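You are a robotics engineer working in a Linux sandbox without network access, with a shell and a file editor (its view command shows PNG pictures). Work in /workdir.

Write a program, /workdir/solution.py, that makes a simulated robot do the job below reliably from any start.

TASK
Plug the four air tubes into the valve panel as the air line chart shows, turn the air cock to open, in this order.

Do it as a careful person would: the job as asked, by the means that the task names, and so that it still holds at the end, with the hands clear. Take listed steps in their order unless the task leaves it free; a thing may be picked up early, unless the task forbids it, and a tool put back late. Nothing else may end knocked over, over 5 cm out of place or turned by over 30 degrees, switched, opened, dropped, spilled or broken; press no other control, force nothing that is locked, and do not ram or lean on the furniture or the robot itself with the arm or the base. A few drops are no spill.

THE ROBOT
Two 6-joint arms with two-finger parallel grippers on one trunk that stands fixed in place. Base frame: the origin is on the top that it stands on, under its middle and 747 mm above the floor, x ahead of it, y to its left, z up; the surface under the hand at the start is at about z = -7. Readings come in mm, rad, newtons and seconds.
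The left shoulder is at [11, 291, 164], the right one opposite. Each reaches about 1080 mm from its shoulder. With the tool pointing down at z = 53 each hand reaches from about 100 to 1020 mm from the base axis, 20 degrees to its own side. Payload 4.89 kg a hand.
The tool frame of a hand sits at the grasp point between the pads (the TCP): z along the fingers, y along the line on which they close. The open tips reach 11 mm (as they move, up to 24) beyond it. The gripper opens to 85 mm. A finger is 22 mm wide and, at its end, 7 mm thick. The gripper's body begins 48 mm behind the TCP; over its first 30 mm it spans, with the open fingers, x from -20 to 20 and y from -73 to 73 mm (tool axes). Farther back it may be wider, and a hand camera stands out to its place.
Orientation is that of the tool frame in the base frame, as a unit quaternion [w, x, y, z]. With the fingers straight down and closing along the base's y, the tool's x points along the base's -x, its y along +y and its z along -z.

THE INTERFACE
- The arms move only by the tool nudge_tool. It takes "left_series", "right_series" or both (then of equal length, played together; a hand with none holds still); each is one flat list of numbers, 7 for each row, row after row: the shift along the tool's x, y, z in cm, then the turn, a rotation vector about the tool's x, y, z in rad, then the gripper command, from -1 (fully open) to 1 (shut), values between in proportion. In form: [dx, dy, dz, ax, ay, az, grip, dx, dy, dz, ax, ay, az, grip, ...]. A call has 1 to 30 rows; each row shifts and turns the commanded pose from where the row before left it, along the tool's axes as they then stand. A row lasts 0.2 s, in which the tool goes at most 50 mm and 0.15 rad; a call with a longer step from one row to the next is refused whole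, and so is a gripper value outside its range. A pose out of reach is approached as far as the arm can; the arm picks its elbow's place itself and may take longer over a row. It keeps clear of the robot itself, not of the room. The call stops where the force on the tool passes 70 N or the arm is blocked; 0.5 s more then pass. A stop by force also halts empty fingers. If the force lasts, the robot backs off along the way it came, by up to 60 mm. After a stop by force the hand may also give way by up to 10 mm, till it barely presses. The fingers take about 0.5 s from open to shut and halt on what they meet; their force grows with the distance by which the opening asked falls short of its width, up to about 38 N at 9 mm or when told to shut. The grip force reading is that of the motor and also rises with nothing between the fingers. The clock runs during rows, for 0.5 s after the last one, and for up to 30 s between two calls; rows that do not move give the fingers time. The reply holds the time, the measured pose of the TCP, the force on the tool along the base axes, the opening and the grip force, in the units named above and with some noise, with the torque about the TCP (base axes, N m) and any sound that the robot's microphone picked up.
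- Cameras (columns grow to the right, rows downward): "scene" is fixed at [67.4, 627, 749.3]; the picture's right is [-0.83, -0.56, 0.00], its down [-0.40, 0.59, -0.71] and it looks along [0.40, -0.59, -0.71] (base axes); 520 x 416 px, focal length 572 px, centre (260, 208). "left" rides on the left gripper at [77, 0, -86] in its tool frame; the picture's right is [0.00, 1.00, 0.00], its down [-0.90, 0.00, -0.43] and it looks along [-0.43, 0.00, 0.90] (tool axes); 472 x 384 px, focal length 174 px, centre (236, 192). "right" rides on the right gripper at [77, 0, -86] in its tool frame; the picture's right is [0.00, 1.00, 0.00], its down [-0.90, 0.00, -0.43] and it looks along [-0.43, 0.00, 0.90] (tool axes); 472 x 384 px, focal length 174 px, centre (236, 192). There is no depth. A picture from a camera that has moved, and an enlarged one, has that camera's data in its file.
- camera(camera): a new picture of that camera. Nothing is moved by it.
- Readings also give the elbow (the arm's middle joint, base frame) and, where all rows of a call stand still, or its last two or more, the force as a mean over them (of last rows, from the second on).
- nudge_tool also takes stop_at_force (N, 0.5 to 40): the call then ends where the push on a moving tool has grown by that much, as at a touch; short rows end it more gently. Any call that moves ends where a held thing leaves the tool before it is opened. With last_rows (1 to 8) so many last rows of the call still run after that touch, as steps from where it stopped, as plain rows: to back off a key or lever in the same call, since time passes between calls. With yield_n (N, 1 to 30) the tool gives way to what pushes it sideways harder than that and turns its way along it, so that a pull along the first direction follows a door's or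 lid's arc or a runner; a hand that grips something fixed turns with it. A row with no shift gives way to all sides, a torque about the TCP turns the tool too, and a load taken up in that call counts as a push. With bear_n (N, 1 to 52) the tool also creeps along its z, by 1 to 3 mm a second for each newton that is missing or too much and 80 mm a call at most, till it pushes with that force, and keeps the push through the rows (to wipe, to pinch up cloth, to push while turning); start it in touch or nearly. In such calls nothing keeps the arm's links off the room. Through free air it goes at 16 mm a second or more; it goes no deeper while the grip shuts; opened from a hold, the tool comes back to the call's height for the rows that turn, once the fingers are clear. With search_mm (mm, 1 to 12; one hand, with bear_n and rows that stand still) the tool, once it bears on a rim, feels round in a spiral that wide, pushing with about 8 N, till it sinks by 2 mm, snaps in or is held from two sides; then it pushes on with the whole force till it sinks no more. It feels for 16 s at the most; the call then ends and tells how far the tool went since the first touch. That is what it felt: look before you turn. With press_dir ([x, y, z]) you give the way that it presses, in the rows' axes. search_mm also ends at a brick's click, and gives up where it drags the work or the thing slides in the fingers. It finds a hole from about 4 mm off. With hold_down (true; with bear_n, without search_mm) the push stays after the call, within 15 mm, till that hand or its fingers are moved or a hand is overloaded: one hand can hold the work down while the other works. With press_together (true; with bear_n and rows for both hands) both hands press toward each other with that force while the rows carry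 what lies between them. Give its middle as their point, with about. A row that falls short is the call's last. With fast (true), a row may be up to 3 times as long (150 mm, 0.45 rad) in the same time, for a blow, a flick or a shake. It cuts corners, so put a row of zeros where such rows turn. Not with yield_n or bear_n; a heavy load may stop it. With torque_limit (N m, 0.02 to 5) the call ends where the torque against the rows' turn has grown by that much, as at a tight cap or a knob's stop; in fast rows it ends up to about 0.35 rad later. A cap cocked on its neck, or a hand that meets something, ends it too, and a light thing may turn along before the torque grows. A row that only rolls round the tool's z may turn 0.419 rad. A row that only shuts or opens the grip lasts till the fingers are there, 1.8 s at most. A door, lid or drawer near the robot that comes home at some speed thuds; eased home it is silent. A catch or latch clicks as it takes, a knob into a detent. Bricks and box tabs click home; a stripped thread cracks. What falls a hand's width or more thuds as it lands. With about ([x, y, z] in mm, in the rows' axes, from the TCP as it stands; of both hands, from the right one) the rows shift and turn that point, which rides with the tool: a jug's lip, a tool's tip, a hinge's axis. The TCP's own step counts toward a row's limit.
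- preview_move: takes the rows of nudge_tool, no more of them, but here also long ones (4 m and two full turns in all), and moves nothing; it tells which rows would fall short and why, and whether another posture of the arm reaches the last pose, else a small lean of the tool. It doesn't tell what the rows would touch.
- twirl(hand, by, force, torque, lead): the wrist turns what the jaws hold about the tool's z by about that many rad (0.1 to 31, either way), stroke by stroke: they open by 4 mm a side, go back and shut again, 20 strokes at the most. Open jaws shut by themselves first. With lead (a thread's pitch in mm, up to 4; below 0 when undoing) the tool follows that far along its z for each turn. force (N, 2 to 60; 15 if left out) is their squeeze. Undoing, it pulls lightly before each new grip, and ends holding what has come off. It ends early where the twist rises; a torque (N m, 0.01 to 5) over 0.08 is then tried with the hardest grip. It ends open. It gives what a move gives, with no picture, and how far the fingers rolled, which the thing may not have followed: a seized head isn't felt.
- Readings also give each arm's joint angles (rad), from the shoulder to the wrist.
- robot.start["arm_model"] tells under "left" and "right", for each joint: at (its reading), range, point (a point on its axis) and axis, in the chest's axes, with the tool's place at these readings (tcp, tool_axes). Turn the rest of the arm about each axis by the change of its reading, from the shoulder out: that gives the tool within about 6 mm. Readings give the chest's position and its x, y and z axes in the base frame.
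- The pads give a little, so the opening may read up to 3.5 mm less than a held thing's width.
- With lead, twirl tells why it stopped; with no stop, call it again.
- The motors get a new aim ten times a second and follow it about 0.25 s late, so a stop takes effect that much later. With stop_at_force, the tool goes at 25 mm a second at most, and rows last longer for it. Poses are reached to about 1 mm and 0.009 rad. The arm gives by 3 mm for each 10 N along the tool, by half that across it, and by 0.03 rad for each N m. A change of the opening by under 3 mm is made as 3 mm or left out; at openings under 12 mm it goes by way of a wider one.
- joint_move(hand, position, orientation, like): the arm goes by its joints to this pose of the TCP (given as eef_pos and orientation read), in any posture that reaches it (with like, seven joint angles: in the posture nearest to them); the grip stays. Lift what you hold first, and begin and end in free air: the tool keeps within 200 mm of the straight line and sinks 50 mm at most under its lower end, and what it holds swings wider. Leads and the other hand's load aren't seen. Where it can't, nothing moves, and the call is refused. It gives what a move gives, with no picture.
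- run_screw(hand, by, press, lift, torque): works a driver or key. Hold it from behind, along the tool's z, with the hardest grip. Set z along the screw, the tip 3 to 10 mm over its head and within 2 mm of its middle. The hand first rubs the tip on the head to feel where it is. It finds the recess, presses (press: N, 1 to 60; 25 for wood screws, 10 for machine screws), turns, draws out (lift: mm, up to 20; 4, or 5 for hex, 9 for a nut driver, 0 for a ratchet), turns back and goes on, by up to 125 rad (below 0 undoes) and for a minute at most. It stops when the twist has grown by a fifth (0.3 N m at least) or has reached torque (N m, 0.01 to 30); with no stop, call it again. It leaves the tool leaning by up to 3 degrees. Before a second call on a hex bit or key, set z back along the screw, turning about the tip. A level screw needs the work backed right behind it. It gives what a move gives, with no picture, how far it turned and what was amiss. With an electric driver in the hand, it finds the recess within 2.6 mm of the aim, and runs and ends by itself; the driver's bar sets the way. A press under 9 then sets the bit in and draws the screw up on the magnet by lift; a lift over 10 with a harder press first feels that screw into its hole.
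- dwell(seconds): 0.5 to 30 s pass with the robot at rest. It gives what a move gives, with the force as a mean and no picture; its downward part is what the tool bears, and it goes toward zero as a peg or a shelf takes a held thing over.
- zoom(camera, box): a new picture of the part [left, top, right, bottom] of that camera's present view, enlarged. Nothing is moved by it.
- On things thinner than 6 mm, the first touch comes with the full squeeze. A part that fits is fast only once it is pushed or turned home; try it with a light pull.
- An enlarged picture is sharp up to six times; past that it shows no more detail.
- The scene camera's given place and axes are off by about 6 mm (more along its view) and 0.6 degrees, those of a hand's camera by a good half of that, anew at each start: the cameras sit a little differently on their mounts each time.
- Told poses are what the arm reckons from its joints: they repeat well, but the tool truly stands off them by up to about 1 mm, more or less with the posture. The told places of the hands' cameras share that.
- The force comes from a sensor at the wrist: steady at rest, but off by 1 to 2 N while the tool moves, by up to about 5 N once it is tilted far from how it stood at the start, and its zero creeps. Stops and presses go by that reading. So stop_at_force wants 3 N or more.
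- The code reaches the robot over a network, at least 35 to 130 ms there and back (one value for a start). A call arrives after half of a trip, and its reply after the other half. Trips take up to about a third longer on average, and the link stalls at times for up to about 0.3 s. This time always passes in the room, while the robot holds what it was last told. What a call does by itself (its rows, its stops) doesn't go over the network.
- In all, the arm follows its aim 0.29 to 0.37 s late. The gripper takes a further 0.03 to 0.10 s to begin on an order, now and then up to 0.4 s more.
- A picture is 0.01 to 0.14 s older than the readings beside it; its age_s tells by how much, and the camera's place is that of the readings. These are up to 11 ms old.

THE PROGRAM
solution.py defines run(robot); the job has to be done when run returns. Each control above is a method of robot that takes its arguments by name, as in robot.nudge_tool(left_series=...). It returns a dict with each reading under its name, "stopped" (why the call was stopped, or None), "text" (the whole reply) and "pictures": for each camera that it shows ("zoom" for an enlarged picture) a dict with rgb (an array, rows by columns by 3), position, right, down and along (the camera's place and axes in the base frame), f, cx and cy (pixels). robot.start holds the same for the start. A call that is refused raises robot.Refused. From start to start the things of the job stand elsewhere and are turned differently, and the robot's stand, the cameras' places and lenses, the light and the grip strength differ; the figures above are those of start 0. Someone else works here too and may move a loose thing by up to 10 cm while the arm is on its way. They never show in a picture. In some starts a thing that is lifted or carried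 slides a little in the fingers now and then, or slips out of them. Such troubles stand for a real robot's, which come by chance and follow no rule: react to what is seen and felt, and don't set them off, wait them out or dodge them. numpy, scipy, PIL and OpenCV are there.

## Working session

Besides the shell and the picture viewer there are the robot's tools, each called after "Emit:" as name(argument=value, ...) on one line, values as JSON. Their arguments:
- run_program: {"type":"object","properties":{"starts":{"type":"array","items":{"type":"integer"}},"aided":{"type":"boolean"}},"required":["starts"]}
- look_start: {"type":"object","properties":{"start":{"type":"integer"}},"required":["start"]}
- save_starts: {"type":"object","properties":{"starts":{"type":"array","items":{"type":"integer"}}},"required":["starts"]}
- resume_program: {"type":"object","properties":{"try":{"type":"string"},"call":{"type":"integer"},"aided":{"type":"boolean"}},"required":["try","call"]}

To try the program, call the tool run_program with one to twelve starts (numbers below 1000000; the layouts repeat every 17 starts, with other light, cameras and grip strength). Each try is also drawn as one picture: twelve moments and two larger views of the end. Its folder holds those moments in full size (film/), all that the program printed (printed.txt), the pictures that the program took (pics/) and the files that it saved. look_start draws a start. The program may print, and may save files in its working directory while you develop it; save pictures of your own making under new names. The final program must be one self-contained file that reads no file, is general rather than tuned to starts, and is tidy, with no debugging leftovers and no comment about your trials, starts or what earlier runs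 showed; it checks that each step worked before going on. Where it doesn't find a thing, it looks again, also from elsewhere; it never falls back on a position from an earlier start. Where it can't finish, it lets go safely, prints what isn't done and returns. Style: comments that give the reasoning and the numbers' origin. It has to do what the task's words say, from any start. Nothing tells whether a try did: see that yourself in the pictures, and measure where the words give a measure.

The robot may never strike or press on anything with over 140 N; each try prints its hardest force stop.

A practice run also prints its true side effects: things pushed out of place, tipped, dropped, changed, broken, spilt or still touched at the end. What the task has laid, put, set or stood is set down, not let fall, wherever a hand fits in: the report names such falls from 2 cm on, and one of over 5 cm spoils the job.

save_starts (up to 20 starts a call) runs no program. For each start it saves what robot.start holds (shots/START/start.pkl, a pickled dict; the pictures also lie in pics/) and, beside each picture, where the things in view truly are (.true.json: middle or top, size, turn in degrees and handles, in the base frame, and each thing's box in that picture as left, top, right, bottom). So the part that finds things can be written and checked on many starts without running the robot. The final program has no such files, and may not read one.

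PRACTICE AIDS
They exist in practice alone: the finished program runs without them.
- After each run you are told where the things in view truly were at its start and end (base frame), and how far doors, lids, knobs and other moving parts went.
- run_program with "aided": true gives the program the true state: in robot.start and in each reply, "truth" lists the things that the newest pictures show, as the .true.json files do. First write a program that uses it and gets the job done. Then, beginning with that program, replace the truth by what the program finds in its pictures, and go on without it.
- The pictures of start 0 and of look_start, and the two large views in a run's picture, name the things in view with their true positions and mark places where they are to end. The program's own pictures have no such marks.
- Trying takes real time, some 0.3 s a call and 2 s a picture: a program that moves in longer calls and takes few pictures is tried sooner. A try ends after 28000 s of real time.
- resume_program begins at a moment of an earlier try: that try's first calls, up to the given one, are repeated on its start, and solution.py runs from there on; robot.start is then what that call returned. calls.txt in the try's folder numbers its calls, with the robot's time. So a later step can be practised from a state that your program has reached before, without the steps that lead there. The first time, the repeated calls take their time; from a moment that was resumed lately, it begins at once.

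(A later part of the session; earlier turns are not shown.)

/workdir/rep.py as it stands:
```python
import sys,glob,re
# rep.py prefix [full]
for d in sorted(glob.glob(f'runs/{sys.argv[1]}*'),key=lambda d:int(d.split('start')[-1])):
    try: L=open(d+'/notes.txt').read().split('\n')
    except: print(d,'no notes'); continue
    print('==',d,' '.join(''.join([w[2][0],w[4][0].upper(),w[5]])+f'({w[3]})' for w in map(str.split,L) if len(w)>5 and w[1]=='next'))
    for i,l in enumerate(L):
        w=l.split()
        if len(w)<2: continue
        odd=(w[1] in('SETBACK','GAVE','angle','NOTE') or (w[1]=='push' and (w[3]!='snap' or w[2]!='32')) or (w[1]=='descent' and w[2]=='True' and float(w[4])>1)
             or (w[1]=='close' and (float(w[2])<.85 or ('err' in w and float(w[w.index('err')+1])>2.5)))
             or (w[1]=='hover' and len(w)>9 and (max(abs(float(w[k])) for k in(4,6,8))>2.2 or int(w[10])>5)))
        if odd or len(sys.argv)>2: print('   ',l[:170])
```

Emit:
run_program(starts=[9,1,3,11,12,6], aided=true)

```text
start 9: the program ran to its end; ended at 405 s after 209 calls; force stops 0; side effects: none; picture: runs/012_start9/film.png
truly, at the start (base frame, mm): blue air tube middle [393.0, -70.0, -4.0]; blue air plug middle [327.0, 102.0, -2.0], turned -121.0 degrees; blue air plug middle [387.0, -264.0, -2.0], turned -24.0 degrees; yellow air tube middle [336.0, 40.0, -5.0]; yellow air plug middle [334.0, 242.0, -3.0], turned -173.0 degrees; yellow air plug middle [315.0, -161.0, -3.0], turned -6.0 degrees; red air tube middle [377.0, 149.0, -5.0]; red air plug middle [310.0, 338.0, -3.0], turned -154.0 degrees; red air plug middle [411.0, -50.0, -3.0], turned 5.0 degrees; green air tube middle [424.0, 55.0, -5.0]; green air plug middle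 [424.0, 256.0, -3.0], turned -9.0 degrees; green air plug middle [468.0, -140.0, -3.0], turned -160.0 degrees; air cock middle [264.0, -253.0, 37.0], turned to 0.0 degrees (shut 0.0, open 90.0); air line chart middle [575.0, 117.0, 125.0], turned -76.0 degrees
truly, at the end (base frame, mm): blue air tube middle [198.0, -2.0, 152.0]; blue air plug middle [181.0, 81.0, 52.0], turned 98.0 degrees; blue air plug middle [226.0, -87.0, 52.0], turned 40.0 degrees; yellow air tube middle [180.0, 137.0, 153.0]; yellow air plug middle [166.0, 222.0, 52.0], turned 106.0 degrees; yellow air plug middle [188.0, 46.0, 52.0], turned -4.0 degrees; red air tube middle [221.0, -76.0, 152.0]; red air plug middle [195.0, 10.0, 52.0], turned -163.0 degrees; red air plug middle [240.0, -161.0, 52.0], turned 126.0 degrees; green air tube middle [186.0, 64.0, 153.0]; green air plug middle [180.0, 148.0, 52.0], turned 102.0 degrees; green air plug middle [201.0, -25.0, 52.0], turned -14.0 degrees; air cock middle [264.0, -253.0, 37.0], turned to 0.0 degrees (shut 0.0, open 90.0)
truly, parts that move: air cock turns from 0 (shut) to 90 (open) degrees: 0 at the start, 0 to 0 on the way, 0 at the end
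real time 442 cpu 22

start 1: the program ran to its end; ended at 105 s after 59 calls; force stops 0; side effects: none; picture: runs/012_start1/film.png
truly, at the start (base frame, mm): blue air tube middle [383.0, -87.0, 2.0]; blue air plug middle [372.0, 114.0, 5.0], turned -174.0 degrees; blue air plug middle [371.0, -288.0, 5.0], turned -6.0 degrees; yellow air tube middle [339.0, -10.0, 2.0]; yellow air plug middle [357.0, 190.0, 5.0], turned -1.0 degrees; yellow air plug middle [298.0, -204.0, 5.0], turned 176.0 degrees; red air tube middle [397.0, -65.0, 4.0]; red air plug middle [463.0, 126.0, 5.0], turned -20.0 degrees; red air plug middle [327.0, -254.0, 5.0], turned 159.0 degrees; green air tube middle [550.0, 16.0, 2.0]; green air plug middle [569.0, 214.0, 5.0], turned -177.0 degrees; green air plug middle [485.0, -174.0, 5.0], turned -26.0 degrees; air cock middle [201.0, -233.0, 44.0], turned to 0.0 degrees (shut 0.0, open 90.0); air line chart middle [641.0, -72.0, 132.0], turned -105.0 degrees
truly, at the end (base frame, mm): blue air tube middle [383.0, -87.0, 2.0]; blue air plug middle [371.0, 114.0, 5.0], turned 11.0 degrees; blue air plug middle [370.0, -288.0, 5.0], turned 171.0 degrees; yellow air tube middle [339.0, -10.0, 2.0]; yellow air plug middle [357.0, 190.0, 5.0], turned -1.0 degrees; yellow air plug middle [298.0, -204.0, 5.0], turned 176.0 degrees; red air tube middle [276.0, -96.0, 106.0]; red air plug middle [243.0, 31.0, 58.0], turned -150.0 degrees; red air plug middle [313.0, -256.0, 12.0], turned 5.0 degrees; green air tube middle [550.0, 16.0, 2.0]; green air plug middle [569.0, 214.0, 5.0], turned -177.0 degrees; green air plug middle [485.0, -174.0, 5.0], turned -26.0 degrees; air cock middle [201.0, -233.0, 44.0],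 turned to 0.0 degrees (shut 0.0, open 90.0)
truly, parts that move: air cock turns from 0 (shut) to 90 (open) degrees: 0 at the start, 0 to 0 on the way, 0 at the end
GAVE UP the right hand did not arrive: stopped in row 2 (right hand): the arm was blocked; the commanded pose is now the measured one
real time 94 cpu 10

start 3: the program ran to its end; ended at 448 s after 249 calls; force stops 4, the hardest at 119 N; side effects: none; picture: runs/012_start3/film.png
truly, at the start (base frame, mm): blue air tube middle [286.0, 105.0, 0.0]; blue air plug middle [234.0, 298.0, 3.0], turned 4.0 degrees; blue air plug middle [359.0, -83.0, 3.0], turned -157.0 degrees; yellow air tube middle [442.0, 30.0, 0.0]; yellow air plug middle [362.0, 215.0, 3.0], turned -156.0 degrees; yellow air plug middle [516.0, -158.0, 3.0], turned 28.0 degrees; red air tube middle [342.0, 69.0, 0.0]; red air plug middle [294.0, 266.0, 3.0], turned -167.0 degrees; red air plug middle [391.0, -126.0, 3.0], turned 14.0 degrees; green air tube middle [539.0, -1.0, 4.0]; green air plug middle [435.0, 151.0, 3.0], turned -130.0 degrees; green air plug middle [696.0, -99.0, 4.0], turned 23.0 degrees; air cock middle [279.0, -207.0, 42.0], turned to 0.0 degrees (shut 0.0, open 90.0); air line chart middle [599.0, 180.0, 140.0], turned -77.0 degrees
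truly, at the end (base frame, mm): blue air tube middle [206.0, 30.0, 156.0]; blue air plug middle [187.0, 115.0, 57.0], turned -143.0 degrees; blue air plug middle [236.0, -47.0, 56.0], turned 82.0 degrees; yellow air tube middle [217.0, 215.0, 99.0]; yellow air plug middle [257.0, 378.0, 9.0], turned 165.0 degrees; yellow air plug middle [195.0, 81.0, 56.0], turned -3.0 degrees; red air tube middle [230.0, -36.0, 157.0]; red air plug middle [203.0, 47.0, 58.0], turned -162.0 degrees; red air plug middle [253.0, -118.0, 56.0], turned 114.0 degrees; green air tube middle [254.0, 211.0, 29.0]; green air plug middle [184.0, 180.0, 56.0], turned -157.0 degrees; green air plug middle [413.0, 231.0, 7.0], turned -99.0 degrees; air cock middle [279.0, -207.0, 42.0], turned to 0.0 degrees (shut 0.0, open 90.0)
truly, parts that move: air cock turns from 0 (shut) to 90 (open) degrees: 0 at the start, 0 to 0 on the way, 0 at the end
GAVE UP no loose plug was found where a hand can take it
real time 483 cpu 43

start 11: the program ran to its end; ended at 280 s after 138 calls; force stops 0; side effects: none; picture: runs/012_start11/film.png
truly, at the start (base frame, mm): blue air tube middle [186.0, 109.0, 4.0]; blue air plug middle [65.0, 271.0, 7.0], turned 37.0 degrees; blue air plug middle [302.0, -57.0, 7.0], turned -147.0 degrees; yellow air tube middle [326.0, -7.0, 6.0]; yellow air plug middle [254.0, 179.0, 7.0], turned 8.0 degrees; yellow air plug middle [440.0, -171.0, 7.0], turned -137.0 degrees; red air tube middle [264.0, 82.0, 4.0]; red air plug middle [138.0, 240.0, 7.0], turned 127.0 degrees; red air plug middle [405.0, -62.0, 7.0], turned 151.0 degrees; green air tube middle [251.0, 147.0, 5.0]; green air plug middle [142.0, 317.0, 7.0], turned -144.0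 degrees; green air plug middle [339.0, -34.0, 7.0], turned 1.0 degrees; air cock middle [275.0, -239.0, 46.0], turned to 0.0 degrees (shut 0.0, open 90.0); air line chart middle [444.0, 224.0, 141.0], turned -59.0 degrees
truly, at the end (base frame, mm): blue air tube middle [125.0, -28.0, 162.0]; blue air plug middle [81.0, 43.0, 61.0], turned 159.0 degrees; blue air plug middle [182.0, -98.0, 61.0], turned 7.0 degrees; yellow air tube middle [64.0, 94.0, 162.0]; yellow air plug middle [18.0, 168.0, 61.0], turned 87.0 degrees; yellow air plug middle [100.0, 13.0, 61.0], turned -10.0 degrees; red air tube middle [264.0, 82.0, 4.0]; red air plug middle [138.0, 240.0, 7.0], turned 63.0 degrees; red air plug middle [405.0, -62.0, 7.0], turned -153.0 degrees; green air tube middle [251.0, 147.0, 5.0]; green air plug middle [142.0, 317.0, 7.0], turned -144.0 degrees; green air plug middle [340.0, -34.0, 7.0], turned -1.0 degrees; air cock middle [275.0, -239.0, 46.0], turned to 0.0 degrees (shut 0.0, open 90.0); air line chart middle [444.0, 224.0, 141.0], turned -59.0 degrees
truly, parts that move: air cock turns from 0 (shut) to 90 (open) degrees: 0 at the start, 0 to 0 on the way, 0 at the end
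GAVE UP the left hand did not arrive: stopped in row 4 (left hand): the arm was blocked (arm near the robot's body); the commanded pose is now the measured one
real time 308 cpu 37

start 12: the program ran to its end; ended at 273 s after 148 calls; force stops 0; side effects: none; picture: runs/012_start12/film.png
truly, at the start (base frame, mm): blue air tube middle [272.0, 190.0, -4.0]; blue air plug middle [256.0, 389.0, -1.0], turned -5.0 degrees; blue air plug middle [332.0, 1.0, -1.0], turned -146.0 degrees; yellow air tube middle [456.0, 67.0, -4.0]; yellow air plug middle [338.0, 227.0, -1.0], turned -122.0 degrees; yellow air plug middle [562.0, -102.0, -1.0], turned 25.0 degrees; red air tube middle [385.0, 172.0, -1.0]; red air plug middle [367.0, 372.0, -1.0], turned 7.0 degrees; red air plug middle [392.0, -29.0, -1.0], turned 179.0 degrees; green air tube middle [497.0, 64.0, -1.0]; green air plug middle [402.0, 236.0, -1.0], turned -161.0 degrees; green air plug middle [618.0, -89.0, 0.0], turned -70.0 degrees; air cock middle [276.0, -156.0, 36.0], turned to 0.0 degrees (shut 0.0, open 90.0); air line chart middle [583.0, 226.0, 127.0], turned -81.0 degrees
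truly, at the end (base frame, mm): blue air tube middle [209.0, 135.0, 85.0]; blue air plug middle [237.0, 302.0, 4.0], turned -164.0 degrees; blue air plug middle [238.0, -1.0, 50.0], turned -13.0 degrees; yellow air tube middle [198.0, 250.0, 93.0]; yellow air plug middle [205.0, 410.0, 0.0], turned -180.0 degrees; yellow air plug middle [202.0, 123.0, 50.0], turned 10.0 degrees; red air tube middle [219.0, 63.0, 90.0]; red air plug middle [220.0, 231.0, 9.0], turned -172.0 degrees; red air plug middle [253.0, -70.0, 50.0], turned -13.0 degrees; green air tube middle [385.0, 151.0, 7.0]; green air plug middle [364.0, 292.0, 2.0], turned -71.0 degrees; green air plug middle [536.0, 56.0, 0.0], turned -96.0 degrees; air cock middle [276.0, -156.0, 36.0], turned to 0.0 degrees (shut 0.0, open 90.0); air line chart middle [543.0, 278.0, 127.0], turned -104.0 degrees
truly, parts that move: air cock turns from 0 (shut) to 90 (open) degrees: 0 at the start, 0 to 0 on the way, 0 at the end
GAVE UP no loose plug was found where a hand can take it
real time 324 cpu 31

start 6: the program ran to its end; ended at 386 s after 206 calls; force stops 0; side effects: none; picture: runs/012_start6/film.png
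truly, at the start (base frame, mm): blue air tube middle [250.0, 28.0, -5.0]; blue air plug middle [247.0, 230.0, -2.0], turned -3.0 degrees; blue air plug middle [279.0, -170.0, -2.0], turned -162.0 degrees; yellow air tube middle [366.0, -60.0, -2.0]; yellow air plug middle [297.0, 129.0, -2.0], turned -137.0 degrees; yellow air plug middle [408.0, -257.0, -2.0], turned 7.0 degrees; red air tube middle [353.0, 22.0, -5.0]; red air plug middle [374.0, 223.0, -2.0], turned 172.0 degrees; red air plug middle [344.0, -180.0, -2.0], turned -1.0 degrees; green air tube middle [398.0, 96.0, -5.0]; green air plug middle [382.0, 297.0, -2.0], turned 112.0 degrees; green air plug middle [413.0, -106.0, -2.0], turned 140.0 degrees; air cock middle [202.0, -228.0, 37.0], turned to 0.0 degrees (shut 0.0, open 90.0); air line chart middle [588.0, 31.0, 121.0], turned -86.0 degrees
truly, at the end (base frame, mm): blue air tube middle [184.0, -25.0, 102.0]; blue air plug middle [169.0, 104.0, 52.0], turned -154.0 degrees; blue air plug middle [251.0, -164.0, 7.0], turned 3.0 degrees; yellow air tube middle [187.0, 198.0, 98.0]; yellow air plug middle [171.0, 69.0, 51.0], turned -4.0 degrees; red air tube middle [180.0, -50.0, 151.0]; red air plug middle [172.0, 34.0, 51.0], turned 99.0 degrees; red air plug middle [192.0, -137.0, 51.0], turned -3.0 degrees; green air tube middle [179.0, 82.0, 152.0]; green air plug middle [178.0, 169.0, 51.0], turned -165.0 degrees; green air plug middle [174.0, -1.0, 51.0], turned 89.0 degrees; air cock middle [202.0, -228.0, 37.0], turned to 0.0 degrees (shut 0.0, open 90.0)
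truly, parts that move: air cock turns from 0 (shut) to 90 (open) degrees: 0 at the start, 0 to 0 on the way, 0 at the end
GAVE UP the left hand did not arrive: it fell short
real time 406 cpu 42
```

```bash
cd /workdir && python rep.py 012 | cut -c1-190; tail -4 runs/012_start9/notes.txt; for s in 3 11 12 6; do echo == $s; grep seen runs/012_start$s/notes.txt | tail -5 | cut -c1-150; done
```

```text
== runs/012_start1 rL3(-4) rRD(56)
    57 SETBACK the right hand did not arrive: stopped in row 9 (right hand): the arm was blocked (forearm on something outside); the commanded pose is now the measured one
    58 GAVE UP the right hand did not arrive: stopped in row 2 (right hand): the arm was blocked; the commanded pose is now the measured one
== runs/012_start3 bL1(-2) yR2(-15) bRC(54) rL3(-3) rRD(56) gLB(-25) gR4(53) gR4(55) gR4(20) gR4(50) gL4(34)
    180 SETBACK the right hand did not arrive: stopped in row 20 (right hand): the force on the tool passed its limit at 70 N (the readings are from after the stop); the comm
    187 SETBACK the right hand did not arrive: stopped in row 19 (right hand): the force on the tool passed its limit at 91 N (the readings are from after the stop); the comm
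    197 close -0.0 [ -3.8 287.2  -6.6] 0.0 err 163.3 dz 2.5 ang 134
    197 SETBACK the green plug is not where it was seen
    211 SETBACK the right hand did not arrive: stopped in row 6 (right hand): the force on the tool passed its limit at 114 N (the readings are from after the stop); the comm
    224 SETBACK the left hand did not arrive: stopped in row 16 (left hand): the force on the tool passed its limit at 119 N (the readings are from after the stop); the comma
    248 GAVE UP no loose plug was found where a hand can take it
== runs/012_start6 bL1(-4) bRC(51) bRC(17) yR2(-10) rRD(-9) rL3(56) bLC(8) gLB(-10) bLC(-28) bRC(-61) gR4(55) bLC(-84)
    58 SETBACK the right hand did not arrive: stopped in row 12 (right hand): the arm was blocked (forearm on something outside); the commanded pose is now the measured one
    65 SETBACK the right hand did not arrive: stopped in row 16 (right hand): the arm was blocked (forearm on something outside); the commanded pose is now the measured one
    137 SETBACK the left hand did not arrive: it fell short
    167 SETBACK the left hand did not arrive: it fell short
    175 SETBACK the right hand did not arrive: stopped in row 16 (right hand): the arm was blocked (forearm on something outside); the commanded pose is now the measured one
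    205 SETBACK the left hand did not arrive: it fell short
    205 GAVE UP the left hand did not arrive: it fell short
== runs/012_start9 gR4(-10) gLB(50) bRC(-8) bL1(58) yR2(-2) yLA(55) rL3(-5) rRD(53)
    113 push 32 None [0.1, -0.2, -5.8] 8.3 0.2 0.7 
    114 push 52 snap [-0.4, 4.1, -9.9] 18.1 1.5 -3.4 : it sank and bears again, or is held from
    208 angle 87.75
== runs/012_start11 bL1(-2) bL1(-1) bRC(-15) bL1(51) yR2(-22) yLA(48)
    35 SETBACK the left hand did not arrive: it fell short
    44 SETBACK the left hand did not arrive: it fell short
    112 push 32 None [-1.5, -1.5, -4.9] 7.4 -1.6 0.8 
    113 push 52 snap [3.2, 2.4, -8.7] 16.1 2.0 -0.6 ): it sank and bears again, or is held fro
    137 GAVE UP the left hand did not arrive: stopped in row 4 (left hand): the arm was blocked (arm near the robot's body); the commanded pose is now the measured one
== runs/012_start12 bRC(-16) gR4(-14) gR4(-65) rRD(-19) yR2(-27) gLB(-19)
    53 SETBACK no room for the right hand at the green plug
    62 SETBACK no room for the right hand at the green plug
    117 push 32 None [2.2, 2.1, -7.8] 10.7 2.5 -1.0 : it sank and bears again, or is held from
    118 push 52 None [1.3, 0.8, -1.3] 11.6 4.0 -1.2 : it sank and bears again, or is held from
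    118 SETBACK the green plug did not click into port B
    147 GAVE UP no loose plug was found where a hand can take it
204 push 32 snap [1.1, -0.1, -12.5] 15.5 1.5 -0.2 ): it sank and bears again, or is held fro
206 cock 0 [ 10. -25.  13.  13.  25. -26.  22.  25.  19. -26.  19.  18. -35. -35.
   8.   8.  13. -26.  13.  -2.]
208 angle 87.75
== 3
222 seen [('g', 279, 183, 18)]
230 seen [('y', 126, 294, 33)]
236 seen [('y', 125, 295, 33)]
242 seen []
248 seen [('y', 126, 295, 34)]
== 11
41 seen [('b', 135, -140, -1), ('b', 104, 247, 6), ('y', 191, -305, 3), ('r', 217, -196, 5), ('r', 150, 183, 7), ('g', 192, 246, 11), ('g', 177, -140,
52 seen [('b', 104, 247, 7), ('b', 135, -140, 0), ('y', 191, -306, 3), ('r', 217, -197, 7), ('r', 150, 183, 9), ('g', 177, -140, 8), ('g', 192, 246, 7
75 seen [('b', 71, 158, 41), ('y', 191, -303, 7), ('y', 213, 73, 11), ('r', 150, 184, 7), ('r', 217, -195, 10), ('g', 177, -140, 9)]
97 seen [('y', 191, -305, 2), ('r', 217, -196, 2), ('r', 150, 184, 6), ('g', 177, -140, 4), ('g', 192, 246, 21)]
121 seen [('y', 237, 173, 35), ('r', 150, 184, 10), ('r', 217, -195, 10), ('g', 179, -139, -20)]
== 12
103 seen [('b', 66, 195, 36), ('g', 229, 86, 19), ('g', 383, -286, 16)]
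129 seen [('b', 69, 188, 33), ('y', 62, 304, 24)]
135 seen [('b', 70, 188, 32), ('y', 58, 305, 21)]
141 seen [('b', 69, 189, 32), ('y', 62, 303, 21)]
147 seen [('b', 69, 189, 33), ('y', 61, 304, 23)]
== 6
143 seen [('b', 70, -218, 50), ('y', 93, 289, 42), ('g', 237, -165, -2), ('g', 224, 232, 3)]
165 seen [('b', 71, -218, 51), ('y', 93, 292, 41)]
173 seen [('b', 71, -218, 52), ('y', 93, 292, 42)]
181 seen [('b', 72, -218, 51), ('y', 94, 291, 41), ('g', 174, -126, 41)]
202 seen [('b', 70, -218, 47), ('y', 87, 293, 37)]
```

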